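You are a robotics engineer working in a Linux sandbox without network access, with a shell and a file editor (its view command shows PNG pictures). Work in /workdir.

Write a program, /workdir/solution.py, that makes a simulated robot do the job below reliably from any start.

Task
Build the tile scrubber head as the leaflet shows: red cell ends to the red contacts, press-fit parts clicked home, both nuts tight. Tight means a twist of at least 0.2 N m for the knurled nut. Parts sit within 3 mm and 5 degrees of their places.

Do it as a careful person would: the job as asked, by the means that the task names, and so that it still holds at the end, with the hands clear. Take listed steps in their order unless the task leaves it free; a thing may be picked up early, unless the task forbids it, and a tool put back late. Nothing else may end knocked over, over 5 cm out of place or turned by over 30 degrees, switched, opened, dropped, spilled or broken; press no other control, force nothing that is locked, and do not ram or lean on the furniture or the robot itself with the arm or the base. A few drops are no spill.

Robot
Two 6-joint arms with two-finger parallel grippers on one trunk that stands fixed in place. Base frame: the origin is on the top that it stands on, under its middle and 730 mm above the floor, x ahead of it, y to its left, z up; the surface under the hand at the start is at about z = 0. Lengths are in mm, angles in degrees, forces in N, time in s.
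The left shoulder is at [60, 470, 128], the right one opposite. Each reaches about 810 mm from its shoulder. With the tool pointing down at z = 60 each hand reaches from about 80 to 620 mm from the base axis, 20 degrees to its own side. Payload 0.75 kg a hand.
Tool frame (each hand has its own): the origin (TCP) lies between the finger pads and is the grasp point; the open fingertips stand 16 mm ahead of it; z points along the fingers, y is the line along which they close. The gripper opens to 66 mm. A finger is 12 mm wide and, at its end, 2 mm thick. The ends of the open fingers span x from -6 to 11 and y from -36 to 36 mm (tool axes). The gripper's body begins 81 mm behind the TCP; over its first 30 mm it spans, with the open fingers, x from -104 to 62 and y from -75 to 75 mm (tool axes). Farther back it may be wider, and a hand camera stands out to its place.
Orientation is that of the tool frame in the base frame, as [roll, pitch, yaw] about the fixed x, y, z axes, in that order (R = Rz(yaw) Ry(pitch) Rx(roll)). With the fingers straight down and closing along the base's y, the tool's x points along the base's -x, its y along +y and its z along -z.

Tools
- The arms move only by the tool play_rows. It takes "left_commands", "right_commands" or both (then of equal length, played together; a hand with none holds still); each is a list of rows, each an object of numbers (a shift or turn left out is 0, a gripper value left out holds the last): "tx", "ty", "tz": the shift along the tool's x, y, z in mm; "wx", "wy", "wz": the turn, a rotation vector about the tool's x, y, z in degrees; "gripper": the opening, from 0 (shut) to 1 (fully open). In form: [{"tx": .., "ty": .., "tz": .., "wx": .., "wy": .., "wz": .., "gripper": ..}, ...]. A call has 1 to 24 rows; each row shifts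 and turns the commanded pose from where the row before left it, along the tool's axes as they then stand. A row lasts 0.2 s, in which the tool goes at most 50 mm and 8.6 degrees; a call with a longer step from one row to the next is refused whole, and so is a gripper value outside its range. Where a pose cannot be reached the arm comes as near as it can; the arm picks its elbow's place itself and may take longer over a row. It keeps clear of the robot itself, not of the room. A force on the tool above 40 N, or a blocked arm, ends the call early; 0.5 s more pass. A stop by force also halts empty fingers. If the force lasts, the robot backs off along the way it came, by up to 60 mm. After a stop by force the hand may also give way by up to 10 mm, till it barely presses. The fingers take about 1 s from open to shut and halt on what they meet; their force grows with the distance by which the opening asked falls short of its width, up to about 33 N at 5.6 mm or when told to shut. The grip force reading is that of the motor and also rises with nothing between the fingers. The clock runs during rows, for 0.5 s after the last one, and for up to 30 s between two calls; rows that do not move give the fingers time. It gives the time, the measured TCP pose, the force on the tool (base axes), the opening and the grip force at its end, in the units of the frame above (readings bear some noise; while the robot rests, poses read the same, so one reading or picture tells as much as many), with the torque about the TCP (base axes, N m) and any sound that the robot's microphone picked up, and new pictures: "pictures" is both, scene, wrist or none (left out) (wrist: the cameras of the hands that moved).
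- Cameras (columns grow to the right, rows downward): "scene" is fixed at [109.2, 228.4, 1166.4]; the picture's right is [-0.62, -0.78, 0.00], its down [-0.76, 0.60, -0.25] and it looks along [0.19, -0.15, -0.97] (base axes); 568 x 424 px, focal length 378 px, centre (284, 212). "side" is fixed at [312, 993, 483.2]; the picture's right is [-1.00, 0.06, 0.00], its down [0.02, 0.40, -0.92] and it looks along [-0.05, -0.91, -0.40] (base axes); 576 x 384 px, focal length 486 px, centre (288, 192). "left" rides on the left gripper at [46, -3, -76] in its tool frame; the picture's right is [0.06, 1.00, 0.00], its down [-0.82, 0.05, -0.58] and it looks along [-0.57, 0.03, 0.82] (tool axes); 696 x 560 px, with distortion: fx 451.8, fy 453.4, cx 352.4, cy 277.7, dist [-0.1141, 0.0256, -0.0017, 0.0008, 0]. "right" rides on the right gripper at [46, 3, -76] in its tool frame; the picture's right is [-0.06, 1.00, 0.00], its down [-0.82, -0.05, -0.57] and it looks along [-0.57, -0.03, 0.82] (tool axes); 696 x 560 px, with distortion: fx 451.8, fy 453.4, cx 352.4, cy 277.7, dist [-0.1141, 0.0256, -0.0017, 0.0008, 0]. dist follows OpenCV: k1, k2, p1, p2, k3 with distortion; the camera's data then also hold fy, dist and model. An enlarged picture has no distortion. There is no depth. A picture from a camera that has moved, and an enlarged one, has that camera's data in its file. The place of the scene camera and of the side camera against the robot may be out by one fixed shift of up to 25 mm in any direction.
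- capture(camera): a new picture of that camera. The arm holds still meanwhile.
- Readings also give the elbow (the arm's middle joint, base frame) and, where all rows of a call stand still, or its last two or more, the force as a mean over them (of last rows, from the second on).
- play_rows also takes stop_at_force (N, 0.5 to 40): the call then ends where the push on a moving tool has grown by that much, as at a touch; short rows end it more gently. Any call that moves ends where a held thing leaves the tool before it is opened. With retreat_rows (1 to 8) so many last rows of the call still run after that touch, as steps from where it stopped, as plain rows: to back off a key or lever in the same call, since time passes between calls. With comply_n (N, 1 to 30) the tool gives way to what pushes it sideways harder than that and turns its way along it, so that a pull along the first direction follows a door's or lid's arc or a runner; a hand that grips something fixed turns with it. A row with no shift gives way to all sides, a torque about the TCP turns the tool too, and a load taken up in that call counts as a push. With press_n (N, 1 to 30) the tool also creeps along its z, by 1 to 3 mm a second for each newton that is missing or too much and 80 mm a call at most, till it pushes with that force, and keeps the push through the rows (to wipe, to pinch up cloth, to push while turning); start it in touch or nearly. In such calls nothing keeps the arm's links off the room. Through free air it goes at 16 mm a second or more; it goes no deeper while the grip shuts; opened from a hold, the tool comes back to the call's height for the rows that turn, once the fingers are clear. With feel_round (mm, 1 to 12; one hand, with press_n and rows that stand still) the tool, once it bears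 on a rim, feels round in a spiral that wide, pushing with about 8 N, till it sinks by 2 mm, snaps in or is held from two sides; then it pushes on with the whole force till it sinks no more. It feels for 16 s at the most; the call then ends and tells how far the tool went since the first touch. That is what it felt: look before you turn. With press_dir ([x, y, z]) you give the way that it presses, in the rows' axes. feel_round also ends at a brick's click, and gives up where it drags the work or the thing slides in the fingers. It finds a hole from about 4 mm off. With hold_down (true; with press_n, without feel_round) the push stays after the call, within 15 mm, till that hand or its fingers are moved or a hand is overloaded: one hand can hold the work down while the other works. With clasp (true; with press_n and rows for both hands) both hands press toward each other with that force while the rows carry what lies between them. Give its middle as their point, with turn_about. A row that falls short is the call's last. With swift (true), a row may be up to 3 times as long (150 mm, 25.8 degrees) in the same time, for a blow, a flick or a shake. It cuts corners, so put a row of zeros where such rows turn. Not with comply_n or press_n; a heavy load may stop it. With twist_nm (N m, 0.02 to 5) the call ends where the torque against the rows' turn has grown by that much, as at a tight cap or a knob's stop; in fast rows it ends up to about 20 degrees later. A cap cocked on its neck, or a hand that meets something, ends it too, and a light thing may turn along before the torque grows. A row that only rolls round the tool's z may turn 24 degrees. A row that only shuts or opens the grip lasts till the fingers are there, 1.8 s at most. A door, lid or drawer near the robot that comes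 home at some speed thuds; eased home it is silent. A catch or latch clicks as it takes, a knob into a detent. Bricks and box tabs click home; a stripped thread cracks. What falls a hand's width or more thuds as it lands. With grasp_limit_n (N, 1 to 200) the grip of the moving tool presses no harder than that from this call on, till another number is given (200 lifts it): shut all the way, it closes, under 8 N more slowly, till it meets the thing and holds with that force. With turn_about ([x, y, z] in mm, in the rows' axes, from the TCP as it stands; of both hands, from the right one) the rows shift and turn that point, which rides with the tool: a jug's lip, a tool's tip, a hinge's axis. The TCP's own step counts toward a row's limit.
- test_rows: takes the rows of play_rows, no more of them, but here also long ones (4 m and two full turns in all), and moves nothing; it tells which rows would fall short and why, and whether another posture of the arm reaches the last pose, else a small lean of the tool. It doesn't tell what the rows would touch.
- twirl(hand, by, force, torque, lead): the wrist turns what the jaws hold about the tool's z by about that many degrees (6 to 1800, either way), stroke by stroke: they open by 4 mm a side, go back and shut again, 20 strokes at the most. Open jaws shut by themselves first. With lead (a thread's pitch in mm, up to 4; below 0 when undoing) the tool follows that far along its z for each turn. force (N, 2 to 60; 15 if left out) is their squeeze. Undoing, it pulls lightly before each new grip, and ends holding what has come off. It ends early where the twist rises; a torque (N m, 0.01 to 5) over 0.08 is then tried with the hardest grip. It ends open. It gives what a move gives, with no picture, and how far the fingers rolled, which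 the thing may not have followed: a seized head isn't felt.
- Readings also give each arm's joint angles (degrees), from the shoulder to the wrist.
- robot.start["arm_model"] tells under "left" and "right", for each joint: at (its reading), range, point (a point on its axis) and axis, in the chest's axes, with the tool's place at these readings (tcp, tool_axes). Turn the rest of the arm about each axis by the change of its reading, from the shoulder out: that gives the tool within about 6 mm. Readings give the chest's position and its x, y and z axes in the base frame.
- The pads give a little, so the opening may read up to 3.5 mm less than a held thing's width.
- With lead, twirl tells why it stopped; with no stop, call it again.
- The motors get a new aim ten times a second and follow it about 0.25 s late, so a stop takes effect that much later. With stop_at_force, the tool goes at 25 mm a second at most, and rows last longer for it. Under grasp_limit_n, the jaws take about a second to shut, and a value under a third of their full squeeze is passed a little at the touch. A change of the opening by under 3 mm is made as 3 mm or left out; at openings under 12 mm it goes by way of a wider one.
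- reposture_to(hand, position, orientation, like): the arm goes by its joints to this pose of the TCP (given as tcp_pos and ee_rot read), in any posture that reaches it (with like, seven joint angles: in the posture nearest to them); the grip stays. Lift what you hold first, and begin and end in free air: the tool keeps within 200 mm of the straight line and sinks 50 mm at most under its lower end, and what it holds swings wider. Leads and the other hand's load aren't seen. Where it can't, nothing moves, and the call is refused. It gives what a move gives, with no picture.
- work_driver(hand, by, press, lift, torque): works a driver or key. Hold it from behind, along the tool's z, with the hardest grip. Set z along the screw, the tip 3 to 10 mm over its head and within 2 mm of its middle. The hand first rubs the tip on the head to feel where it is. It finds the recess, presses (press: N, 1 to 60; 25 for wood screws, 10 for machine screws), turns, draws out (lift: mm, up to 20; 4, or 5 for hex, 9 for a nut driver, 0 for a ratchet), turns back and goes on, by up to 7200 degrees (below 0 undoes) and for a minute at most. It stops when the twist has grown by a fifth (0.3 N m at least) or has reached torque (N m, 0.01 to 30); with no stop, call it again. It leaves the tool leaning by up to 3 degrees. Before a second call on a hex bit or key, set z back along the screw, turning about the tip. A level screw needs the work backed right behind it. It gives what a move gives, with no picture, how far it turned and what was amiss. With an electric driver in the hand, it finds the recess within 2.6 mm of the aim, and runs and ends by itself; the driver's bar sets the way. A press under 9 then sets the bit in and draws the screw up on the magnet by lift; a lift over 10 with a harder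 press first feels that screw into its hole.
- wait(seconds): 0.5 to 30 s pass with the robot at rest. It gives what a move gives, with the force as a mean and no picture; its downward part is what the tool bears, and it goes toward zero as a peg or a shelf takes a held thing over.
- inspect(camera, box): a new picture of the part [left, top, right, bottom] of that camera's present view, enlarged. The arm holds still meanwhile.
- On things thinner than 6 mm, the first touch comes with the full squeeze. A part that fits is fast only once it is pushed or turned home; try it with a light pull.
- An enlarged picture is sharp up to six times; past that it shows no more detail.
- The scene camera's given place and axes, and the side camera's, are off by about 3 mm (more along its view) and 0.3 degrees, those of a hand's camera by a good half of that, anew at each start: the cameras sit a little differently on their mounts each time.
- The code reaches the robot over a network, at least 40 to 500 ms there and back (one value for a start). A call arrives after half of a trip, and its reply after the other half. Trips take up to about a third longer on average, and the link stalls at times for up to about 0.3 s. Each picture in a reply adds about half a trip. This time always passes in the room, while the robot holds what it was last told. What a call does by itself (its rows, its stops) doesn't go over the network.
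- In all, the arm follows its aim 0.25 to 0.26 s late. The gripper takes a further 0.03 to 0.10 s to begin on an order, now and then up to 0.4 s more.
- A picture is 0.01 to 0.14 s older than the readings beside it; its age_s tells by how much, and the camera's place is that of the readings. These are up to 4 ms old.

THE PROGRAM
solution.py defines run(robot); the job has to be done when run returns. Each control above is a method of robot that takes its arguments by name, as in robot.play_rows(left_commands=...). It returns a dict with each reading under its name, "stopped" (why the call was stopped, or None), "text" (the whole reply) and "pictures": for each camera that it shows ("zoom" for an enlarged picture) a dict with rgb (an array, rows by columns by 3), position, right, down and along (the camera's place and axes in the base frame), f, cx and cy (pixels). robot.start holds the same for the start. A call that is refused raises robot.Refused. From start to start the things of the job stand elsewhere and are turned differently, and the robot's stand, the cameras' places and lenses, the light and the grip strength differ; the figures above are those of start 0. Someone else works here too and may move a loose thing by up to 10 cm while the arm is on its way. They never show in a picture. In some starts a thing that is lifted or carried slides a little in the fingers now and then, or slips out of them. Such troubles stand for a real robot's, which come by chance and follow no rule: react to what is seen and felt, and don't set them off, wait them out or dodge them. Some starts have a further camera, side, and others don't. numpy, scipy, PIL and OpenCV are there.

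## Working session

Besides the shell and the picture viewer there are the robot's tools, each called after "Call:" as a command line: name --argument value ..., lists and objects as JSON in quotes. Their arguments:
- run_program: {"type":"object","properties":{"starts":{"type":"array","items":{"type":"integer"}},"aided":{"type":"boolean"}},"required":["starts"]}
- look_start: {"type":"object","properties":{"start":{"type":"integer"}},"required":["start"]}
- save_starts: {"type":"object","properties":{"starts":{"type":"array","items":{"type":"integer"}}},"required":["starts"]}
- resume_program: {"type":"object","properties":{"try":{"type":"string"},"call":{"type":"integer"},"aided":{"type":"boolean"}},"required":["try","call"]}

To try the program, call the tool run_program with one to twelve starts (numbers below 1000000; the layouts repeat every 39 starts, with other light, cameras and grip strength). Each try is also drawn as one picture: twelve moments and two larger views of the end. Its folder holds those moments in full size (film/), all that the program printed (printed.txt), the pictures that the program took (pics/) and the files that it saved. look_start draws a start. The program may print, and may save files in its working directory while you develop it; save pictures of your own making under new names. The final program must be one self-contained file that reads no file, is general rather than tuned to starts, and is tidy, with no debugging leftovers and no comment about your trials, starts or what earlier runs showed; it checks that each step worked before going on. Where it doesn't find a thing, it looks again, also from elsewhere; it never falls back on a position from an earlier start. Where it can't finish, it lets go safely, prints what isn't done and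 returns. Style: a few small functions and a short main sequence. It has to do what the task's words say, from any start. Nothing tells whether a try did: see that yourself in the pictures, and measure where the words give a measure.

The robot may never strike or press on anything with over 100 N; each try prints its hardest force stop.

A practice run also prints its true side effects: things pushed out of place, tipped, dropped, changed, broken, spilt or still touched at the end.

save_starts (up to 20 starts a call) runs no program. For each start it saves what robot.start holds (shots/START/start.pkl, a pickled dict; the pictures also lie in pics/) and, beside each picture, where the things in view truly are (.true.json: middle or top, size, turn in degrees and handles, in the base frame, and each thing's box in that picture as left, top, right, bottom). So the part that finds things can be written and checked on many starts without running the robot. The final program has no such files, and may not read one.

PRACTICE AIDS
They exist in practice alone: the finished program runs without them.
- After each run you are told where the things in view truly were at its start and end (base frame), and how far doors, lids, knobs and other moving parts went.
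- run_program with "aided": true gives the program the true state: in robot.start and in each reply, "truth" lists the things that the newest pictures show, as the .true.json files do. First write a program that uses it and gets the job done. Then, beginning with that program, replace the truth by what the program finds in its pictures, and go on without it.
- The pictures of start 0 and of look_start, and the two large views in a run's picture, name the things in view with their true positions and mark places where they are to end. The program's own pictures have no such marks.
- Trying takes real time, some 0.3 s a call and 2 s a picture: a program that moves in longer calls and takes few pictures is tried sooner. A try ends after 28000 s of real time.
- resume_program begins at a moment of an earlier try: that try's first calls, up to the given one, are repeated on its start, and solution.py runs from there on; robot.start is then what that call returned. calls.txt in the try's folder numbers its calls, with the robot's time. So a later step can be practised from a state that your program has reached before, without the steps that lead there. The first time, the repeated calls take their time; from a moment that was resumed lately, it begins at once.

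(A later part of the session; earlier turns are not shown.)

```bash
cd /workdir; cat src/i_work.py src/z_main.py; cat dev/hooks.py dev/ev.py dev/build.py dev/exp4.py
```

```text
# ---------------------------------------------------------------- handling the parts

def matched(kind, pose, like):
    """The same placing of a part, spun about its axis till it is most like another pose."""
    local = pose[:3, :3].T @ like[:3, :3]
    spin = math.degrees(math.atan2(local[1, 0] - local[0, 1], local[0, 0] + local[1, 1]))
    return pose @ frame(rotation=rz(180 * round(spin / 180) if kind.boxy else spin))


def turned_spread(rotation, shift, angle):
    """Information matrix for standard deviations that are given along turned axes."""
    axes = np.kron(np.eye(2), rotation[:3, :3])
    return axes @ firmness(shift, angle) @ axes.T


def standing_off(arm, tool, ground):
    """A pose from which the hand's camera overlooks the place of a grip."""
    tools = np.array([shifted(tool, up * UP - back * tool[:3, 2]) for up, back in ((25, 45), (50, 15), (10, 45), (42, 0), (30, 0))])
    costs = posture_costs(arm, tools).clip(0, 50) + np.arange(len(tools)) + 60 * (headroom(ground.roomy, tools, BODY_POINTS) < 6)
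    return tools[costs.argmin()]


def approach(bench, part, route):
    """Brings a hand over a loose part and measures it; gives the arm, the grip's pose and its width."""
    cost, arm, tool, width = route.pick(part.pose)
    for loyalty in (1, 2, 4, 8):
        if not np.isfinite(cost):
            raise Setback("no hand can take the part where it lies")
        bench.use(arm)
        ground = bench.grounds()[arm]
        arm.travel(ground.roomy, arm.solve(standing_off(arm, tool, ground)), OPEN)
        if not bench.sight(arm, part, thorough=True):
            bench.phantoms = [*bench.phantoms[-1:], part]
            bench.loose.remove(part)
            raise Setback("the part is not where it was seen")
        last, (cost, arm, tool, width) = (arm, tool), route.pick(part.pose, (arm, tool), loyalty)
        if arm is last[0] and norm(gap(last[1], tool)) < 45 and np.isfinite(cost):
            return arm, tool, width
    raise Setback("the part is not seen the same way twice")


def pick(bench, part, route):
    """Takes a loose part; gives the arm that holds it."""
    arm, tool, width = approach(bench, part, route)
    terrain, before = route.grounds[arm].roomy, part.pose
    rise = np.clip(apply(before, part.kind.corners)[:, 2].max() + 3 - apply(tool, (PAD, 0, TIP))[2], 9, 24)
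    arm.travel(terrain, arm.solve(shifted(tool, rise * UP)), min(width + 22, OPEN))
    if not bench.sight(arm, part, thorough=False):
        raise Setback("the part has moved")
    tool = matched(part.kind, part.pose, before) @ inv(before) @ tool
    room = [headroom(terrain, tool, FINGER_POINTS, width + more) for more in (10, 22)]
    if room[1] < min(room[0] - 1, 2):
        arm.set_fingers(width + 10)
    arm.settle(shifted(tool, rise * UP), (3.5, 3.5, 20))
    arm.follow(arm.line(tool, 8))
    arm.settle(tool, (2.2, 2.2, 1.7))
    arm.set_fingers(0)
    if not width - 4.5 < arm.width < width + 7:
        raise Setback("the fingers missed the part")
    hold = inv(arm.tool()) @ part.pose
    arm.load, arm.hold = part, shifted(hold, (0, (inv(tool) @ part.pose)[1, 3] - hold[1, 3], 0))
    bench.loose.remove(part)
    arm.follow(arm.line(shifted(arm.tool(), 22 * UP), 8), free=False, look=True)
    check_hold(arm, bench.hand_view(arm), 1.5)
    return arm


def check_hold(arm, view, doubt, screens=()):
    """Measures how the part sits in the fingers; doubt is about how far (mm) it may have slid."""
    kind, tool = arm.load.kind, arm.tool()
    view.screens = arm.fingers() + list(screens)
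    pose, stiffness = tool @ arm.hold, turned_spread(tool, (doubt, 0.4 * doubt, doubt), (doubt, 3 * doubt, 1.5 * doubt))
    fit = polish(view, kind, pose, stiffness)
    if fit.score < 0.5:
        pivot = tool @ frame((PAD, 0, TIP - 6))
        swung = np.array([pivot @ frame(rotation=ry(angle)) @ inv(pivot) @ pose for angle in range(-48, 49, 6)])
        wider = search(view, kind, view.likeness(kind.colours), swung, 8.0, turned_spread(tool, (3, 1, 3), (2, 6, 4)), 5)
        fit = max(fit, wider, key=lambda fit: fit.evidence)
    if fit.score > 0.3:
        arm.hold = inv(tool) @ matched(kind, fit.pose, pose)
    return fit


def set_down(bench, arm, placing, ground):
    """Stands the part on the table."""
    part = arm.load
    arm.travel(ground.roomy, arm.solve(shifted(placing, 12 * UP) @ inv(arm.hold)))
    check_hold(arm, bench.hand_view(arm), 0.7)
    arm.follow(arm.line(shifted(placing, -2 * UP) @ inv(arm.hold), 3), push=3, free=False)
    part.pose = placing
    bench.loose.append(part)
    arm.let_go(arm.width + 14, 20)


def measure(bench, arm, placing):
    """How high the part in the hand is over its placing in the assembly, from a fresh picture."""
    view, middle = bench.hand_view(arm), arm.load.kind.middle
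    bench.register(arm, view)
    check_hold(arm, view, 0.7, [(bench.assembly(), np.eye(4), -0.3)])
    return apply(arm.tool() @ arm.hold - placing, middle)[2]


def line_up(bench, arm, mouth, ground):
    """Holds the part so that a dip of the arm brings it into the mouth of its seat; gives its height over the mouth."""
    kind = arm.load.kind
    foot, within = frame(kind.middle * (kind is CELL)), 0.8 if kind is PINION else 1.2
    arm.travel(ground.roomy, arm.raised(arm.solve(mouth @ inv(arm.hold)), 12))
    for attempt in range(8):
        height = measure(bench, arm, mouth)
        landing = arm.tool(arm.raised(arm.joints, -height)) @ arm.hold
        miss = gap(landing @ foot, matched(kind, mouth, landing) @ foot)
        if norm(miss[:2]) + 0.4 * kind.radius * math.radians(norm(miss[3:])) < within + 0.15 * attempt and -1.5 < height < 14:
            return height
        hover = arm.tool(arm.raised(arm.solve(mouth @ inv(arm.hold)), 5))
        arm.stroke(hover, (arm.hold @ foot)[:3, 3], min(1.3, 40 / kind.radius), look=True)
    raise Setback("the part does not come to rest over its seat")


def wiggle(arm, goal, push):
    """Leads the tool round a small circle about a nearby pose while it pushes down."""
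    circuit = [shifted(goal, 1.2 * np.array([math.cos(angle), math.sin(angle), 0])) for angle in np.arange(9) * math.pi / 3]
    arm.follow(arm.solve(np.array([*circuit, goal])), push=push, free=False, look=True)


def enter(bench, arm, seat, placing, ground):
    """Brings the part in the hand into the mouth of its seat; gives its height over the seat."""
    mouth, way = shifted(placing, seat.depth * UP), min(seat.depth, 4 if seat.kind is NUT else 8)
    for _ in range(3):
        arm.dip(line_up(bench, arm, mouth, ground) + way, 2)
        height = measure(bench, arm, mouth)
        if height > -3:
            wiggle(arm, shifted(mouth, -way * UP) @ inv(arm.hold), 2)
            height = measure(bench, arm, mouth)
        if height < -3:
            return height + seat.depth
        arm.let_go(None, 12)
    raise Setback("the part does not go into its seat")


def press_home(bench, arm, seat, placing, height):
    """Slides the part down its seat and, if it is a press fit, pushes till it clicks."""
    arm.sounds = ""
    if height > 3:
        arm.follow(arm.line(shifted(placing, -UP) @ inv(arm.hold), 4), push=4, free=False, look=True)
        height = measure(bench, arm, placing)
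    if height > 2 + 2 * seat.clicks:
        wiggle(arm, placing @ inv(arm.hold), 8)
        height = measure(bench, arm, placing)
    for push in (9, 15, 21, 27) * seat.clicks:
        if "snap" not in arm.sounds:
            arm.dip(1, push)
            height = measure(bench, arm, placing)
    if height > 3:
        raise Setback("the part does not go home")


def seated_pose(bench, arm, seat, pose):
    """The fit of a part that the hand has left at its seat."""
    view = bench.hand_view(arm)
    bench.register(arm, view)
    view.screens.append((bench.assembly(), np.eye(4), -0.3))
    return polish(view, seat.kind, pose, firmness((0.3, 0.3, 2), (2, 2, 5)))


def insert(bench, arm, seat, placing, ground):
    """Brings the part in the hand to its seat, lets go and checks that it stays there."""
    part = arm.load
    press_home(bench, arm, seat, placing, enter(bench, arm, seat, placing, ground))
    part.pose = arm.tool() @ arm.hold
    arm.let_go(arm.width + 7, 25)
    fit = seated_pose(bench, arm, seat, part.pose)
    miss = gap(matched(seat.kind, placing, fit.pose), fit.pose)
    if fit.score > 0.4 and (miss[2] > 3 or norm(miss[3:]) > 4.5):
        part.pose = fit.pose
        bench.loose.append(part)
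        raise Setback("the part did not stay in its seat")
    part.pose = matched(seat.kind, placing, fit.pose)
    bench.fitted.append(part)


def over_stud(arm, seat):
    """The most upright joint angles, rolled all the way back, at which the tool's axis runs through the tightened nut."""
    middle = apply(seat.pose, (0, 0, 11))
    heading = math.degrees(math.atan2(*(middle + arm.origin - shoulder(arm.hand))[1::-1]))
    joints = arm.solve(np.array([frame(middle, rz(heading) @ ry(180 - tilt)) @ frame((5 - TIP) * UP) for tilt in range(20)]))
    return np.r_[joints[np.argmax(joints[:, 2] > 35), :5], -150 * arm.side]


def run_down(bench, arm, seat, height):
    """Turns a nut that is this high over its seat, stroke by stroke, till the twist rises."""
    for _ in range(10):
        sink = min(height, 1.7)
        stopped, height = arm.roll(300, 24, 0, sink, grasp_limit_n=12, twist_nm=0.15), height - sink
        arm.roll(-150 - arm.side * arm.aim[5], 24, 36, look=True, grasp_limit_n=200)
        if seated_pose(bench, arm, seat, shifted(seat.pose, height * UP)).pose[2, 3] < seat.pose[2, 3] + 1.5 and stopped:
            return


def tighten(arm):
    return arm.roll(66, 3, 0, twist_nm=0.33)


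def screw_down(bench, arm, seat, placing, ground):
    """Sets the nut in the hand on its stud, runs it down and tightens it."""
    part = arm.load
    enter(bench, arm, seat, placing, ground)
    arm.dip(2, 3)
    height = measure(bench, arm, placing)
    arm.let_go(36, 12)
    joints = over_stud(arm, seat)
    arm.travel(ground.roomy, arm.raised(joints, height + 14))
    bench.register(arm, bench.hand_view(arm))
    start = arm.tool(arm.raised(over_stud(arm, seat), height))
    arm.stroke(start)
    arm.settle(start, (1, 1, 2))
    run_down(bench, arm, seat, height)
    tighten(arm)
    arm.let_go(36, 25)
    part.pose = seated_pose(bench, arm, seat, placing).pose
    arm.follow(arm.line(shifted(arm.tool(), 40 * UP), 20), free=False)
    arm.reposture(arm.joints)
    bench.fitted.append(part)


def free_spot(bench):
    """A place on the table, before the board, with the most room round it."""
    spots = np.array(box([-212], range(-120, 121, 30), [TABLE]))
    crowd = [sum(norm(part.middle - spot) < part.kind.radius + 90 for part in bench.loose) + abs(abs(spot[1]) - 60) / 1e3 for spot in spots]
    return spots[np.argmin(crowd)]


def fit_part(bench, seat):
    """Brings a part of the seat's kind to that seat."""
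    arm = next((arm for arm in bench.arms if arm.load), None)
    if not arm:
        bench.find(seat.kind)
    part = arm.load if arm else min((part for part in bench.loose if part.kind is seat.kind), key=lambda part: norm(part.middle - seat.pose[:3, 3]))
    route = Route(seat, bench.grounds(part), free_spot(bench))
    for _ in range(5):
        arm = arm if arm and arm.load else pick(bench, part, route)
        placing, final = route.place(arm)
        if final:
            return (screw_down if seat.kind is NUT else insert)(bench, arm, seat, placing, route.grounds[arm])
        set_down(bench, arm, placing, route.grounds[arm])
    raise Setback("the part could not be turned the right way up")
# ---------------------------------------------------------------- the job

def recover(bench):
    """After a setback, lifts the busy hand clear and, unless it still holds its part, looks the bench over anew."""
    arm = bench.busy
    if arm:
        arm.let_go(None if arm.load and arm.width > 2.5 else max(arm.width + 8, 30), 45)
        arm.reposture(arm.joints)
    if not (arm and arm.load):
        bench.survey()


def persist(bench, step, *details, tries=4):
    """Does a step, and after a setback tries it again."""
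    for attempt in range(tries):
        try:
            if attempt:
                recover(bench)
            return step(*details)
        except Setback as setback:
            trouble = setback
    raise trouble


def run(robot):
    bench = Bench(robot)
    try:
        for arm in bench.arms:
            arm.reposture(PARK)
        persist(bench, bench.survey)
        for arm in bench.arms:
            persist(bench, bench.calibrate, arm)
        for seat in bench.seats:
            persist(bench, fit_part, bench, seat)
    except Setback as setback:
        print(f"Stopped: {setback}. Not fitted:", ", ".join(seat.kind.name for seat in bench.seats[len(bench.fitted):]) or "all parts")
    bench.use(None)

# ======== development hooks
import pickle,time,traceback
np.set_printoptions(precision=1,suppress=True,linewidth=200)
WALL=[];CALLS=[];EVENTS=[];LINES=[];NOW=[0.0];BENCH=[None]
def say(*a): LINES.append('%4d %6.1f '%(len(CALLS),NOW[0])+' '.join(str(x) for x in a))
class Rec:
    def __init__(s,r): s.r=r;s.start=r.start;s.Refused=r.Refused
    def __getattr__(s,name):
        def call(**k):
            r=getattr(s.r,name)(**k);NOW[0]=r.get('time',NOW[0]);WALL.append(time.time())
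            rec={a:b for a,b in r.items() if a!='pictures'};rec['pictures']={c:{a:b for a,b in p.items() if a!='rgb'} for c,p in (r.get('pictures') or {}).items()}
            CALLS.append((name,k,rec))
            if r.get('stopped'): say('STOPPED',r['stopped'])
            if 'out of reach' in r['text']: say('REACH')
            if r.get('heard'): say('HEARD',r['heard'])
            return r
        return call
def wrap(owner,name,after=None,before=None):
    f=owner[name] if isinstance(owner,dict) else getattr(owner,name)
    def g(*a,**k):
        c=before(*a,**k) if before else None
        try: r=f(*a,**k)
        except Setback as e:
            if not getattr(e,'said',0): say('SETBACK in',name,e);e.said=1
            raise
        if after: after(r,c,*a,**k)
        return r
    if isinstance(owner,dict): owner[name]=g
    else: setattr(owner,name,g)
G=globals();LASTFIT=[None];LASTVIEW=[None]
def ev(tag,arm,view,items,**k):
    EVENTS.append(dict(tag=tag,call=view.call,hand=arm.hand,pose=view.pose.copy(),tool=arm.tool(),width=arm.width,board=view.board,items=[(n,p.copy()) for n,p in items],
      fitted=[(p.kind.name,p.pose.copy()) for p in BENCH[0].fitted],errors=arm.errors.copy(),joints=arm.joints,origin=arm.origin,**k))
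def _hv(v,c,b,a): v.call=len(CALLS);LASTVIEW[0]=v
wrap(Bench,'hand_view',_hv)
wrap(Arm,'learn',lambda r,c,a,fit,*x:LASTFIT.__setitem__(0,fit))
def _reg(r,c,b,a,v): say('  register',r,'s%.2f'%LASTFIT[0].score if r else '',gap(c,a.tool()));ev('register',a,v,[],ok=r,prior=c)
wrap(Bench,'register',_reg,lambda b,a,v:a.tool())
FITS=[]
for n in ('search','recognise'): wrap(G,n,lambda r,c,*a,**k:FITS.append(r))
def _sight(r,c,b,a,p,thorough):
    f=max(FITS[-1:],key=lambda f:f.merit);say('  sight',p.kind.name,r,'T' if thorough else '','m%.2f s%.2f'%(f.merit,f.score),'tilt %.0f'%tilt_of(p.pose),p.middle,'moved',p.middle-apply(c[0],p.kind.middle),'arm',gap(c[1],a.tool()))
    ev('sight',a,LASTVIEW[0],[(p.kind.name,p.pose)],ok=r,prior=c[0],thorough=thorough,loose=[(q.kind.name,q.pose.copy()) for q in b.loose if q is not p]);FITS.clear()
wrap(Bench,'sight',_sight,lambda b,a,p,thorough:(p.pose.copy(),a.tool()))
def _hold(f,c,a,v,*x):
    P=a.tool()@a.hold;say('  hold s%.2f'%f.score,'slid',gap(c,a.hold),'at',P[:3,3],'ax',P[:2,2]*57.3,'F',np.array(a.reply.get(a.hand+'_contact_force')),'w%.1f'%a.width)
    ev('hold',a,v,[(a.load.kind.name,P)],prior=a.tool()@c,score=f.score)
wrap(G,'check_hold',_hold,lambda a,*x:a.hold.copy())
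wrap(G,'approach',lambda r,c,b,p,route:say(' grip',r[0].hand,'w%.0f tooltilt %.0f'%(r[2],180-tilt_of(r[1])),'q',r[0].solve(r[1]).round()))
wrap(Route,'place',lambda r,c,route,a:say(' place','SEAT' if r[1] else 'STAGE tilt %.0f'%tilt_of(r[0]),'tooltilt %.0f'%(180-tilt_of(r[0]@inv(a.hold))),'q',a.solve(r[0]@inv(a.hold)).round()))
wrap(Arm,'stroke',lambda r,c,a,goal,point=(0,0,TIP),*x,**k:say('  stroke from',c,'to',apply(a.tool()-goal,point),gap(goal,a.tool())[3:]),lambda a,goal,point=(0,0,TIP),*x,**k:apply(a.tool()-goal,point))
wrap(Arm,'dip',lambda r,c,a,depth,push,*x:say('  dip %.1f push %d'%(depth,push),'went',a.tool()[:3,3]-c),lambda a,*x:a.tool()[:3,3])
wrap(Arm,'let_go',lambda r,c,a,o,rise:say('  let go',o,'w%.1f'%a.width))
wrap(Arm,'roll',lambda r,c,a,angle,*x,**k:say('  roll %.0f'%angle,x,k,'J6 %.1f aim %.1f'%(a.joints[5],a.aim[5]),'tip',apply(a.tool(),(0,0,TIP)),'w%.1f'%a.width,'M',a.reply.get(a.hand+'_moment'),'F',a.reply.get(a.hand+'_contact_force'),a.reply.get(a.hand+'_finger_force')))
wrap(G,'wiggle',lambda r,c,*x:say('  wiggle'))
wrap(G,'line_up',lambda r,c,*x:say(' lined up h %.1f'%r))
wrap(Arm,'set_fingers',lambda r,c,a,o:say('  fingers %.0f -> %.1f'%(o,a.width),'tip',apply(a.tool(),(PAD,0,TIP))))
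def _seated(f,c,b,a,seat,*x): say('  SEATED s%.2f'%f.score,gap(seat.pose,matched(seat.kind,f.pose,seat.pose)));ev('seated',a,LASTVIEW[0],[(seat.kind.name,f.pose)],seat=seat.pose)
wrap(G,'seated_pose',_seated)
wrap(G,'fit_part',None,lambda b,seat:say('PART',seat.kind.name,seat.pose[:3,3],'cpu %.0f'%time.process_time()))
wrap(Bench,'survey',lambda r,c,b:say('survey origin',b.origin,'missing',[k.name for g in KIN for k in b.missing(g)]))
for n in ('pick','set_down','recover','enter','press_home','insert','screw_down'): wrap(G,n)
def _init(r,c,b,robot): BENCH[0]=b
wrap(Bench,'__init__',_init)
_persist=persist;START=[None]
def persist(bench,step,*d,**k):
    if step is fit_part and PLAN.get(START[0]) is not None and [s is d[1] for s in bench.seats].index(True) not in PLAN[START[0]]: return
    if step is fit_part and KEEP_GOING:
        try: return _persist(bench,step,*d,tries=TRIES)
        except Setback as e:
            say('GAVE UP',e)
            for a in bench.arms:
                if a.load: raise
            return recover(bench)
    return _persist(bench,step,*d,**k)
_run=run
def run(robot):
    key=np.r_[robot.start['left_tcp_pos'],robot.start['right_tcp_pos'],robot.start['pictures']['scene']['position']]
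    START[0]=next((s for s,k in KEYS.items() if norm(key-k)<.3),None)
    try: _run(Rec(robot))
    except Exception: say(traceback.format_exc());print(traceback.format_exc()[-600:])
    finally:
        say('END cpu %.0f wall %.0f'%(time.process_time(),WALL[-1]-WALL[0]),[a.lags.round(2).tolist() for a in BENCH[0].arms]);open('trace.txt','w').write('\n'.join(LINES)+'\n')
        pickle.dump(dict(wall=WALL,calls=CALLS,events=EVENTS,truth=robot.start.get('truth'),mounts={a.hand:a.mount for a in BENCH[0].arms}),open('log.pkl','wb'))
exec(open('/workdir/dev/lib.py').read())
import json
KINDS={k.name:k for g in KIN for k in g}
class Run:
    def __init__(s,name):
        s.dir='/workdir/runs/%s_start%s'%tuple(name.split(':'));L=pickle.load(open(s.dir+'/log.pkl','rb'));s.__dict__.update(L)
    def pic(s,call,cam):
        p=dict(s.calls[call-1][2]['pictures'][cam]);k=sum(cam in c[2]['pictures'] for c in s.calls[:call-1])
        f=sorted((int(f.split('/')[-1].split('_')[0]),f) for f in glob.glob('%s/pics/*_%s.png'%(s.dir,cam)) if '/000_' not in f)[k][1];p['rgb']=cv2.imread(f)[:,:,::-1].copy();return p
    def view(s,e):
        scr=[(sh,e['tool']@frame((0,k*e['width']/2,0)),1.2) for sh,k in zip(FINGERS,(-1,1))]
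        v=View(s.pic(e['call'],e['hand']),e['tool']@s.mounts[e['hand']] if e['tag']!='sight' else e['pose'],scr,e['board']);return v
    def assembly(s,e): return Group([(HOUSING,np.eye(4))]+[(KINDS[n].rough,p) for n,p in e['fitted']])
    def true_origin(s):
        c=[t for t in s.truth if t['name']=='battery cell'][0]['centre'];return np.array([round((c[0]+123-45)/50)*50+45,round((c[1]-60-5)/50)*50+5,17.])
    def true(s,e,name,near):
        T=[t for t in s.calls[e['call']-1][2].get('truth',[]) if t['name']==name]
        if not T: return None
        t=dict(min(T,key=lambda t:norm(np.array(t['centre'])-s.true_origin()-near)));t['at']=np.array(t['centre'])-s.true_origin();return t
def crop(v,im,point,half,k):
    x,y=(v.pixels(point)*k).astype(int);h=int(half*k);im=np.pad(im,((2000,2000),(2000,2000),(0,0)));x,y=np.clip([x,y],-1000,2400)+2000
    return im[y-h:y+h,x-h:x+h].copy()
def show(specs,cols=4,size=400,tags=('sight','hold','seated'),full=False):
    ims=[]
    for spec in specs:
        name,calls=spec.rsplit(':',1);R=Run(name)
        for c in map(int,calls.split(',')):
            E=[e for e in R.events if e['call']==c and e['tag'] in tags] or [e for e in R.events if e['call']==c]
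            e=E[-1];v=R.view(e);items=[(KINDS[n].shape,p) for n,p in e['items']]
            im=draw(v,items+([(R.assembly(e),np.eye(4),(0,255,0))] if e['tag']!='sight' and full else []),k=2)
            if items and not full:
                K=KINDS[e['items'][0][0]];m=apply(items[0][1],K.middle);im=crop(v,im,m,min(280,1.7*K.radius*v.scale_at(m)),2)
            im=cv2.resize(im,(size,size if not full else size*560//696),interpolation=cv2.INTER_AREA);cv2.putText(im,'%s:%d %s'%(name,c,e['tag']),(4,14),0,.5,(255,255,255));ims.append(im)
    sheet(ims,cols)
if __name__=='__main__':
    a=[x for x in sys.argv[1:] if x!='full'];show(a,*((3,620) if 'full' in sys.argv else (5,360)),full='full' in sys.argv)
"""build.py [final] | build.py "{start:[seat indices]}" [extra.py]"""
import glob,sys,pickle,numpy as np
parts=[open(f).read().strip('\n') for f in sorted(glob.glob('/workdir/src/[a-z]_*.py'))]
s='\n\n\n'.join(parts)+'\n'
if sys.argv[1]!='final':
    keys={}
    for f in glob.glob('/workdir/shots/*/start.pkl'):
        r=pickle.load(open(f,'rb'));keys[int(f.split('/')[-2])]=[float(x) for x in np.r_[r['left_tcp_pos'],r['right_tcp_pos'],r['pictures']['scene']['position']]]
    plan=eval(sys.argv[1])
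    s+='\nKEYS=%r\nPLAN=%r\nKEEP_GOING=%r;TRIES=2\n'%({k:v for k,v in keys.items() if k in plan},plan,bool(plan))+open('/workdir/dev/hooks.py').read()
    for f in sys.argv[2:]: s+='\n'+open(f).read()
compile(s,'solution.py','exec');open('/workdir/solution.py','w').write(s);print(len(s.splitlines()),'lines')
_tighten=tighten
def tighten(arm):
    r=_tighten(arm);say('TEXT',arm.reply['stopped'])
    if START[0]==1 and not EXP:
        EXP.append(1)
        arm.roll(-150-arm.side*arm.aim[5],24,36)
        for k in range(14): arm.roll(2 if k<8 else 6,1 if k<8 else 2,0)
    elif START[0]==0:
        arm.roll(-150-arm.side*arm.aim[5],24,36)
        arm.roll(30,1.5,0,twist_nm=0.33)
    return r
EXP=[]
```

```bash
cd /workdir; cut -c1-260 runs/012_start1/trace.txt | sed -n 1,140p
```

```text
  15    5.5 survey origin [395.5 -41.9  17. ] missing []
  17   25.0   register True s0.72 [-1.7  2.5  1.7 -0.7 -0.2 -3.4]
  18   28.7   register True s0.70 [ 0.2  0.4 -0.3  0.2  0.2 -0.1]
  19   34.3   register True s0.71 [-0.  -0.3  0.7  0.  -0.  -0. ]
  22   48.2   register True s0.72 [-0.2  4.7  2.1  0.3 -0.7  1.3]
  23   52.2   register True s0.73 [ 0.3  0.5 -0.2 -0.2  0.1  0.1]
  25   58.6   register True s0.74 [ 0.3 -0.3 -0.3 -0.   0.3  0.1]
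  25   58.6 PART sole plate [ 0.   0.  59.4] cpu 13
  28   68.3   sight sole plate True T m0.27 s0.23 tilt 0 [-129.2  370.2   11.7] moved [-0.9 -1.   0.2] arm [-1.5 -1.2 -2.1 -0.3  0.2  0. ]
  28   68.3  grip left w6 tooltilt 30 q [ 34.  14. 116.   0.  80.   7.]
  29   70.5   sight sole plate False  m0.07 s0.10 tilt 0 [-129.2  370.2   11.7] moved [0. 0. 0.] arm [0. 0. 0. 0. 0. 0.]
  29   70.5 SETBACK in pick the part has moved
  30   73.8   let go 36.1 w36.0
  46   81.1 survey origin [395.5 -41.9  17. ] missing []
  46   81.1 PART sole plate [ 0.   0.  59.4] cpu 24
  48   98.8   sight sole plate True T m0.24 s0.21 tilt 0 [-129.8  369.7   11.6] moved [-1.6 -1.5  0.1] arm [-0.8 -0.8 -1.2 -0.2  0.1  0. ]
  48   98.8  grip left w6 tooltilt 30 q [ 34.  14. 116.   0.  81.   7.]
  49  101.0   sight sole plate False  m0.08 s0.12 tilt 0 [-129.8  369.7   11.6] moved [0. 0. 0.] arm [0. 0. 0. 0. 0. 0.]
  49  101.0 SETBACK in pick the part has moved
  49  101.0 GAVE UP the part has moved
  50  104.1   let go 36.1 w36.0
  66  111.3 survey origin [395.5 -41.9  17. ] missing []
  66  111.3 PART knurled nut [-56.    0.   62.4] cpu 33
  68  129.3   sight knurled nut True T m1.58 s0.65 tilt 180 [-213.1  138.5  -10. ] moved [-0.3 -1.5  0. ] arm [ 0.3  0.3  0.1  0.1 -0.1  0. ]
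  68  129.3  grip right w26 tooltilt 45 q [ 68.  35.  93.  63.  31. -89.]
  69  131.5   sight knurled nut True  m1.52 s0.65 tilt 180 [-212.6  138.8   -9.9] moved [0.5 0.3 0.1] arm [ 0.1  0.3 -0.6  0.  -0.1  0.1]
  71  134.0   fingers 0 -> 24.3 tip [-213.2  139.9  -12.2]
  72  136.0   hold s0.67 slid [-0.1 -0.3 -0.6 -0.1  0.8  0.1] at [-213.4  136.1   10.4] ax [-0.4 -2. ] F [ 0.7  1.7 -8.9] w24.3
  72  136.0  place STAGE tilt 90 tooltilt 44 q [ 84.  41.  80. -24.  98. -29.]
  74  142.6   hold s0.67 slid [ 0.   0.  -0.1  0.1 -0.2 -0.1] at [-214.6  -53.1    9.2] ax [ 28.7 -49.6] F [ -1.1 -16.8   0.7] w24.1
  76  147.4   let go 38.1 w38.2
  77  153.1   sight knurled nut True T m1.13 s0.35 tilt 90 [-208.6  -59.4   -3.7] moved [ 3.4  0.6 -0.1] arm [ 0.2  0.2  0.2  0.  -0.1  0. ]
  79  163.2   sight knurled nut True T m1.25 s0.59 tilt 90 [-209.3  -55.1   -3.7] moved [-0.6  4.2  0. ] arm [-0.1  0.2 -0.5  0.1 -0.1  0. ]
  81  173.4   sight knurled nut True T m1.21 s0.37 tilt 90 [-208.4  -58.8   -3.7] moved [ 0.9 -3.7 -0. ] arm [ 0.2  0.2  0.1  0.1 -0.1  0. ]
  83  183.6   sight knurled nut True T m1.07 s0.61 tilt 90 [-209.4  -54.9   -3.7] moved [-1.   3.9  0.1] arm [-0.1  0.2 -0.6  0.1 -0.   0. ]
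  83  183.6 SETBACK in approach the part is not seen the same way twice
  84  187.0   let go 74.1 w66.1
 100  196.5 survey origin [395.5 -41.9  17. ] missing []
 100  196.5 PART knurled nut [-56.    0.   62.4] cpu 49
 101  214.7   sight knurled nut True T m1.45 s0.67 tilt 90 [-210.2  -55.6   -3.7] moved [ 1.3 -1.3  0.1] arm [ 0.1  0.1  0.   0.  -0.1  0. ]
 101  214.7  grip right w26 tooltilt 53 q [  47.   17.  131.   81.   50. -135.]
 102  217.1   sight knurled nut True  m1.40 s0.77 tilt 90 [-210.2  -55.8   -3.7] moved [-0.  -0.2 -0. ] arm [-0.  -0.2 -0.4 -0.1 -0.   0. ]
 103  218.2   fingers 36 -> 36.0 tip [-210.6  -53.4   12. ]
 105  220.7   fingers 0 -> 24.3 tip [-211.6  -52.7   -4.1]
 106  222.7   hold s0.78 slid [-0.2 -0.2  0.3  0.1 -0.2  0.1] at [-214.8  -50.7   13.5] ax [ 28.5 -49.7] F [ -0.7   0.2 -10.3] w24.3
 106  222.7  place STAGE tilt 0 tooltilt 37 q [ 86.  24. 109. -56.  31. -91.]
 108  229.4   hold s0.71 slid [ 0.8 -0.  -0.9  0.3  2.   0.2] at [-213.5   61.9   -4.1] ax [-1.  -1.9] F [-0.9 -8.5  2.9] w24.3
 110  233.9   let go 38.3 w38.3
 114  247.3   sight knurled nut True T m1.27 s0.73 tilt 0 [-214.2   61.9  -10. ] moved [-2.2  1.9  0. ] arm [-0.1 -0.  -0.3 -0.   0.  -0. ]
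 114  247.3  grip right w26 tooltilt 0 q [ 75.  36.  76.   0.  68. 105.]
 115  249.6   sight knurled nut True  m1.40 s0.73 tilt 0 [-214.    61.6  -10. ] moved [ 0.1 -0.3  0. ] arm [-0.1 -0.2 -0.5 -0.1  0.   0. ]
 117  252.1   fingers 0 -> 24.5 tip [-214.4   61.   -11.7]
 118  254.1   hold s0.68 slid [-0.2 -0.1 -0.3 -0.1  0.2 -0. ] at [-215.9   58.7   -2.3] ax [0.5 0.7] F [ 1.8 -0.6 -8.3] w24.5
 118  254.1  place SEAT tooltilt 0 q [ 56.  33.  66.  -0.  82. 103.]
 119  257.0   register True s0.72 [-0.4  0.  -0.5 -0.2  0.2 -0.1]
 119  257.0   hold s0.66 slid [ 0.3 -0.  -0.1  0.   0.6 -0. ] at [-56.5   0.3  87. ] ax [ 0. -1.] F [ -9.8 -13.2  -3.1] w24.5
 119  257.0  lined up h 10.8
 120  259.7   dip 14.8 push 2 went [  0.    0.6 -12.5]
 120  259.7   register True s0.72 [-0.3 -0.2  0.2 -0.1  0.1  0. ]
 120  259.7   hold s0.66 slid [-0.  -0.  -0.1 -0.  -0.3  0. ] at [-57.1   0.2  74.8] ax [0.6 0.4] F [-2.4 -3.6  4.9] w24.5
 121  263.6   wiggle
 121  263.6   register True s0.72 [ 0.8 -0.3 -0.3 -0.  -0.   0. ]
 121  263.6   hold s0.68 slid [ 0.1  0.   0.   0.   0.6 -0. ] at [-56.2   0.1  70.1] ax [ 0.5 -0.1] F [11.1 18.3  3.7] w24.5
 122  265.1   dip 2.0 push 3 went [-0.  -0.   0.1]
 122  265.1   register True s0.72 [ 0.   0.   0.1 -0.   0.   0.1]
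 122  265.1   hold s0.67 slid [ 0.   0.  -0.   0.1 -0.1 -0. ] at [-56.1   0.1  70.3] ax [ 0.5 -0.1] F [ 1.2  0.9 10.9] w24.5
 123  267.5   let go 36 w35.5
 125  276.0   register True s0.55 [ 0.1 -0.4 -0.5 -0.   0.1  0.1]
 126  277.7   stroke from [-0.9  0.8  8.8] to [-0.8  0.1 -0.5] [-0.1  0.3 -0.1]
 127  284.9   roll 300 (24, 0, 1.7) {'grasp_limit_n': 12, 'twist_nm': 0.15} J6 149.5 aim 150.3 tip [-55.6   0.8  73.8] w24.7 M [-0.18, 0.14, 0.03] F [-4.3, -5.6, 5.3] 9.7
 128  289.5   roll -300 (24, 36) {'look': True, 'grasp_limit_n': 200} J6 -149.7 aim -150.0 tip [-55.6   1.   71.1] w35.6 M [-0.21, 0.2, -0.04] F [-1.4, -2.3, 1.3] 0.0
 128  289.5   register True s0.52 [ 0.  -0.9 -0.3 -0.1  0.2  0.1]
 128  289.5   SEATED s0.69 [ 0.1  0.2  7.1 -0.2 -0.1  0. ]
 129  296.0   roll 300 (24, 0, 1.7) {'grasp_limit_n': 12, 'twist_nm': 0.15} J6 149.5 aim 150.0 tip [-55.5   1.3  70.1] w24.5 M [-0.22, 0.27, 0.05] F [2.3, 5.2, 5.9] 9.5
 130  300.3   roll -300 (24, 36) {'look': True, 'grasp_limit_n': 200} J6 -149.8 aim -150.0 tip [-55.1   1.3  69.5] w36.5 M [0.26, -0.07, -0.03] F [-4.7, -8.6, -0.2] 0.0
 130  300.3   register True s0.51 [-0.3 -0.8 -0.3 -0.1  0.2  0.1]
 130  300.3   SEATED s0.70 [ 0.1  0.2  6.3 -0.  -0.1  0. ]
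 131  305.7   roll 300 (24, 0, 1.7) {'grasp_limit_n': 12, 'twist_nm': 0.15} J6 149.4 aim 150.0 tip [-55.9  -0.5  66.3] w24.5 M [-0.07, -0.16, 0.05] F [-3.5, -3.4, 1.4] 10.2
 132  309.9   roll -300 (24, 36) {'look': True, 'grasp_limit_n': 200} J6 -150.0 aim -150.0 tip [-56.2  -0.5  66.6] w35.5 M [0.02, -0.13, -0.01] F [-8.7, -11.0, -2.4] 0.0
 132  309.9   register True s0.51 [ 0.2 -0.2 -0.4  0.   0.1 -0. ]
 132  309.9   SEATED s0.69 [ 0.1  0.1  5.3  0.2 -0.1 -0. ]
 133  316.5   roll 300 (24, 0, 1.7) {'grasp_limit_n': 12, 'twist_nm': 0.15} J6 149.6 aim 150.0 tip [-55.9  -0.4  66.2] w24.5 M [0.27, -0.03, 0.04] F [-5.8, -12.7, -0.5] 10.0
 134  321.1   roll -300 (24, 36) {'look': True, 'grasp_limit_n': 200} J6 -149.5 aim -150.0 tip [-56.3   0.2  65.9] w36.5 M [0.31, -0.13, -0.05] F [-7.5, -11.3, -2.3] 0.0
 134  321.1   register True s0.51 [ 0.2  0.1 -0.3  0.   0.  -0. ]
 134  321.1   SEATED s0.22 [ 0.1  0.   1.3 -0.7  0.9 -0. ]
 135  326.1   roll 300 (24, 0, np.float64(1.1231630943894768)) {'grasp_limit_n': 12, 'twist_nm': 0.15} J6 149.4 aim 150.0 tip [-55.9   0.8  65.2] w24.5 M [-0.14, 0.31, 0.04] F [-4.7, -6.9, -0.5] 9.5
 136  330.3   roll -300 (24, 36) {'look': True, 'grasp_limit_n': 200} J6 -149.8 aim -150.0 tip [-55.5   0.   65.6] w36.4 M [0.32, -0.1, -0.06] F [-11.0, -15.9, -3.0] 0.0
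 136  330.3   register True s0.52 [ 0.1 -0.1 -0.4  0.   0.1 -0. ]
 136  330.3   SEATED s0.23 [ 0.  -0.1  0.8  0.8  0.4 -0. ]
 137  334.9   roll 300 (24, 0, np.float64(0.0)) {'grasp_limit_n': 12, 'twist_nm': 0.15} J6 149.2 aim 150.0 tip [-56.2   0.4  63.6] w24.5 M [-0.06, 0.16, 0.03] F [-5.9, -9.9, 0.8] 9.3
 138  339.5   roll -300 (24, 36) {'look': True, 'grasp_limit_n': 200} J6 -149.8 aim -150.0 tip [-55.9   0.5  64. ] w36.4 M [-0.06, -0.11, 0.01] F [-2.5, -4.2, -0.5] 0.0
 138  339.5   register True s0.52 [-0.   0.1 -0.3  0.   0.1 -0. ]
 138  339.5   SEATED s0.68 [ 0.1  0.1  2.8  0.2 -0.   0. ]
 139  344.2   roll 300 (24, 0, np.float64(0.0)) {'grasp_limit_n': 12, 'twist_nm': 0.15} J6 149.1 aim 150.0 tip [-55.8   0.4  63.4] w24.5 M [-0.08, 0.26, -0.02] F [-4.7, -6.4, 0.1] 9.9
 140  348.5   roll -300 (24, 36) {'look': True, 'grasp_limit_n': 200} J6 -149.9 aim -150.0 tip [-55.8   0.2  63.3] w36.5 M [0.05, -0.16, 0.0] F [-3.6, -4.9, -0.7] 0.0
 140  348.5   register True s0.53 [-0.  -0.3 -0.4 -0.   0.1 -0. ]
 140  348.5   SEATED s0.66 [ 0.2  0.1  2.1 -0.1 -0.1  0. ]
 141  352.0 STOPPED stopped in row 6 (right hand): the torque grew by the amount asked; the commanded pose is now the measured one
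 141  352.0   roll 300 (24, 0, np.float64(0.0)) {'grasp_limit_n': 12, 'twist_nm': 0.15} J6 -49.8 aim -49.8 tip [-52.7  -9.   61.9] w21.8 M [0.03, 0.08, -0.04] F [-1.9, -4.2, -2.0] 7.5
 142  354.6   roll -100 (24, 36) {'look': True, 'grasp_limit_n': 200} J6 -149.3 aim -150.0 tip [-50.5  -3.7  64.2] w37.1 M [-0.08, -0.03, -0.24] F [4.1, 7.3, 0.4] 2.5
 142  354.6   register False  [0. 0. 0. 0. 0. 0.]
 142  354.6   SEATED s0.18 [-0.   0.1 -0.1 -1.2 -0.4 -0. ]
 143  356.7 STOPPED stopped in row 3 (right hand): the held thing left the tool; the commanded pose is now the measured one
 143  356.7   roll 66 (3, 0) {'twist_nm': 0.33} J6 -147.2 aim -147.2 tip [-51.2   7.2  67.1] w0.0 M [-0.26, 0.12, -0.08] F [5.2, 7.3, 0.7] 26.2
 143  356.7 TEXT stopped in row 3 (right hand): the held thing left the tool; the commanded pose is now the measured one
 144  358.7   roll -3 (24, 36) {} J6 -149.8 aim -150.0 tip [-51.7   5.7  67.1] w36.0 M [0.13, -0.01, -0.02] F [-1.3, -3.0, -0.6] 0.0
 145  360.1   roll 2 (1, 0) {} J6 -148.4 aim -148.0 tip [-49.1   4.1  67.1] w22.3 M [-0.34, 0.24, -0.05] F [7.5, 6.3, 2.6] 33.4
 146  361.3   roll 2 (1, 0) {} J6 -146.6 aim -146.0 tip [-48.7   3.9  67.1] w22.0 M [-0.2, 0.16, 0.02] F [0.5, -2.5, 0.2] 32.7
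 147  362.5   roll 2 (1, 0) {} J6 -144.8 aim -144.0 tip [-48.1   3.9  67. ] w21.8 M [-0.25, 0.26, 0.1] F [6.7, 4.2, 1.9] 32.9
 148  363.7   roll 2 (1, 0) {} J6 -143.1 aim -142.0 tip [-47.7   3.9  67. ] w21.4 M [-0.38, 0.12, 0.17] F [8.7, 7.1, 4.6] 32.6
 149  364.9   roll 2 (1, 0) {} J6 -141.2 aim -140.0 tip [-47.5   4.   67.1] w21.2 M [0.17, -0.37, 0.19] F [-4.2, -10.9, 0.1] 33.2
 150  366.1   roll 2 (1, 0) {} J6 -139.5 aim -138.0 tip [-47.4   3.9  67.2] w21.2 M [0.18, -0.38, 0.3] F [-5.6, -12.5, -1.2] 33.2
 151  367.3   roll 2 (1, 0) {} J6 -137.3 aim -136.0 tip [-46.6   3.7  67.2] w21.1 M [0.17, -0.18, 0.27] F [0.8, -5.8, -0.4] 32.9
 152  368.5   roll 2 (1, 0) {} J6 -135.6 aim -134.0 tip [-46.3   3.6  67.3] w20.9 M [0.28, -0.22, 0.29] F [1.3, -6.5, 0.3] 33.2
 153  370.1 STOPPED stopped in row 4 (right hand): the held thing left the tool; the commanded pose is now the measured one
 153  370.1   roll 6 (2, 0) {} J6 -129.6 aim -129.6 tip [-42.5   4.5  68. ] w0.0 M [-0.18, 0.16, 0.02] F [3.9, 3.1, -0.4] 25.4
 154  371.5   roll 6 (2, 0) {} J6 -124.2 aim -123.6 tip [-41.4   3.2  68.3] w0.0 M [0.38, -0.13, 0.04] F [-4.9, -12.6, -4.8] 25.2
 155  372.9   roll 6 (2, 0) {} J6 -118.3 aim -117.6 tip [-38.8   3.4  69.4] w0.0 M [-0.26, 0.07, 0.07] F [9.0, 9.1, 8.4] 25.8
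 156  374.3   roll 6 (2, 0) {} J6 -112.5 aim -111.6 tip [-38.7   2.9  69.7] w0.0 M [-0.14, 0.17, 0.03] F [10.2, 8.7, 3.4] 25.3
 157  375.7   roll 6 (2, 0) {} J6 -106.5 aim -105.6 tip [-37.9   2.6  69.5] w0.0 M [0.15, -0.08, 0.05] F [2.4, -1.9, 0.0] 25.9
 158  377.1   roll 6 (2, 0) {} J6 -100.7 aim -99.6 tip [-37.4   2.2  69.5] w0.0 M [0.21, -0.11, 0.04] F [1.4, -4.1, -1.0] 25.6
 159  379.9   let go 36 w36.0
 159  379.9   register True s0.62 [ 0.3 -0.8 -0.2  0.1  0.1 -0. ]
 159  379.9   SEATED s0.73 [ 0.   0.1  2.  -0.   1.  -0. ]
 161  382.6 PART knurled nut [56.   0.  62.4] cpu 55
 162  387.6   sight knurled nut True T m1.44 s0.75 tilt 0 [-144.6 -214.2    7. ] moved [ 1.2 -0.6 -0. ] arm [ 0.1  0.1  0.2  0.  -0.  -0. ]
 162  387.6  grip right w26 tooltilt 8 q [ 48.  -5. 136.  -1.  42.   6.]
 163  390.1   sight knurled nut True  m1.44 s0.67 tilt 0 [-144.1 -214.5    7. ] moved [ 0.5 -0.3  0.1] arm [-0.1 -0.2 -0.3 -0.1  0.   0. ]
 165  392.6   fingers 0 -> 24.1 tip [-143.9 -214.3    5.5]
 166  394.6   hold s0.63 slid [ 0.1 -0.1  0.1 -0.3  0.2  0. ] at [-145.5 -216.2   20. ] ax [0.4 0.1] F [  1.2   0.5 -11. ] w24.1
 166  394.6  place SEAT tooltilt 8 q [48. 44. 47. -1. 82.  4.]
 167  398.1   register True s0.64 [ 0.1 -1.3 -0.8 -0.2  0.1 -0.2]
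 167  398.1   hold s0.65 slid [ 0.4 -0.  -0.4 -0.1  0.6  0. ] at [55.3 -2.1 76.9] ax [0.4 0.5] F [-18.5 -20.6  -6. ] w24.1
 168  400.2   stroke from [-0.9 -2.3 -4.4] to [ 0.6  0.5 -5.5] [-0.5  0.2 -0.3]
 168  400.2   register True s0.64 [-0.  -0.  -0.3 -0.  -0.  -0. ]
 168  400.2   hold s0.66 slid [-0.1 -0.   0.1 -0.1 -0.2  0. ] at [56.9  0.7 75.4] ax [-0.2  0. ] F [-1.2 -2.3  3.2] w24.1
 168  400.2  lined up h -0.8
 169  401.8   dip 3.2 push 2 went [-0.1  0.  -5.5]
 169  401.8   register True s0.63 [-0.4 -0.3 -0.1 -0.1  0.1 -0.1]
 169  401.8   hold s0.71 slid [ 0.2 -0.  -0.2 -0.2  0.4  0. ] at [56.1  0.2 69.9] ax [0.5 0.5] F [ 4.5  4.2 10.4] w24.1
```

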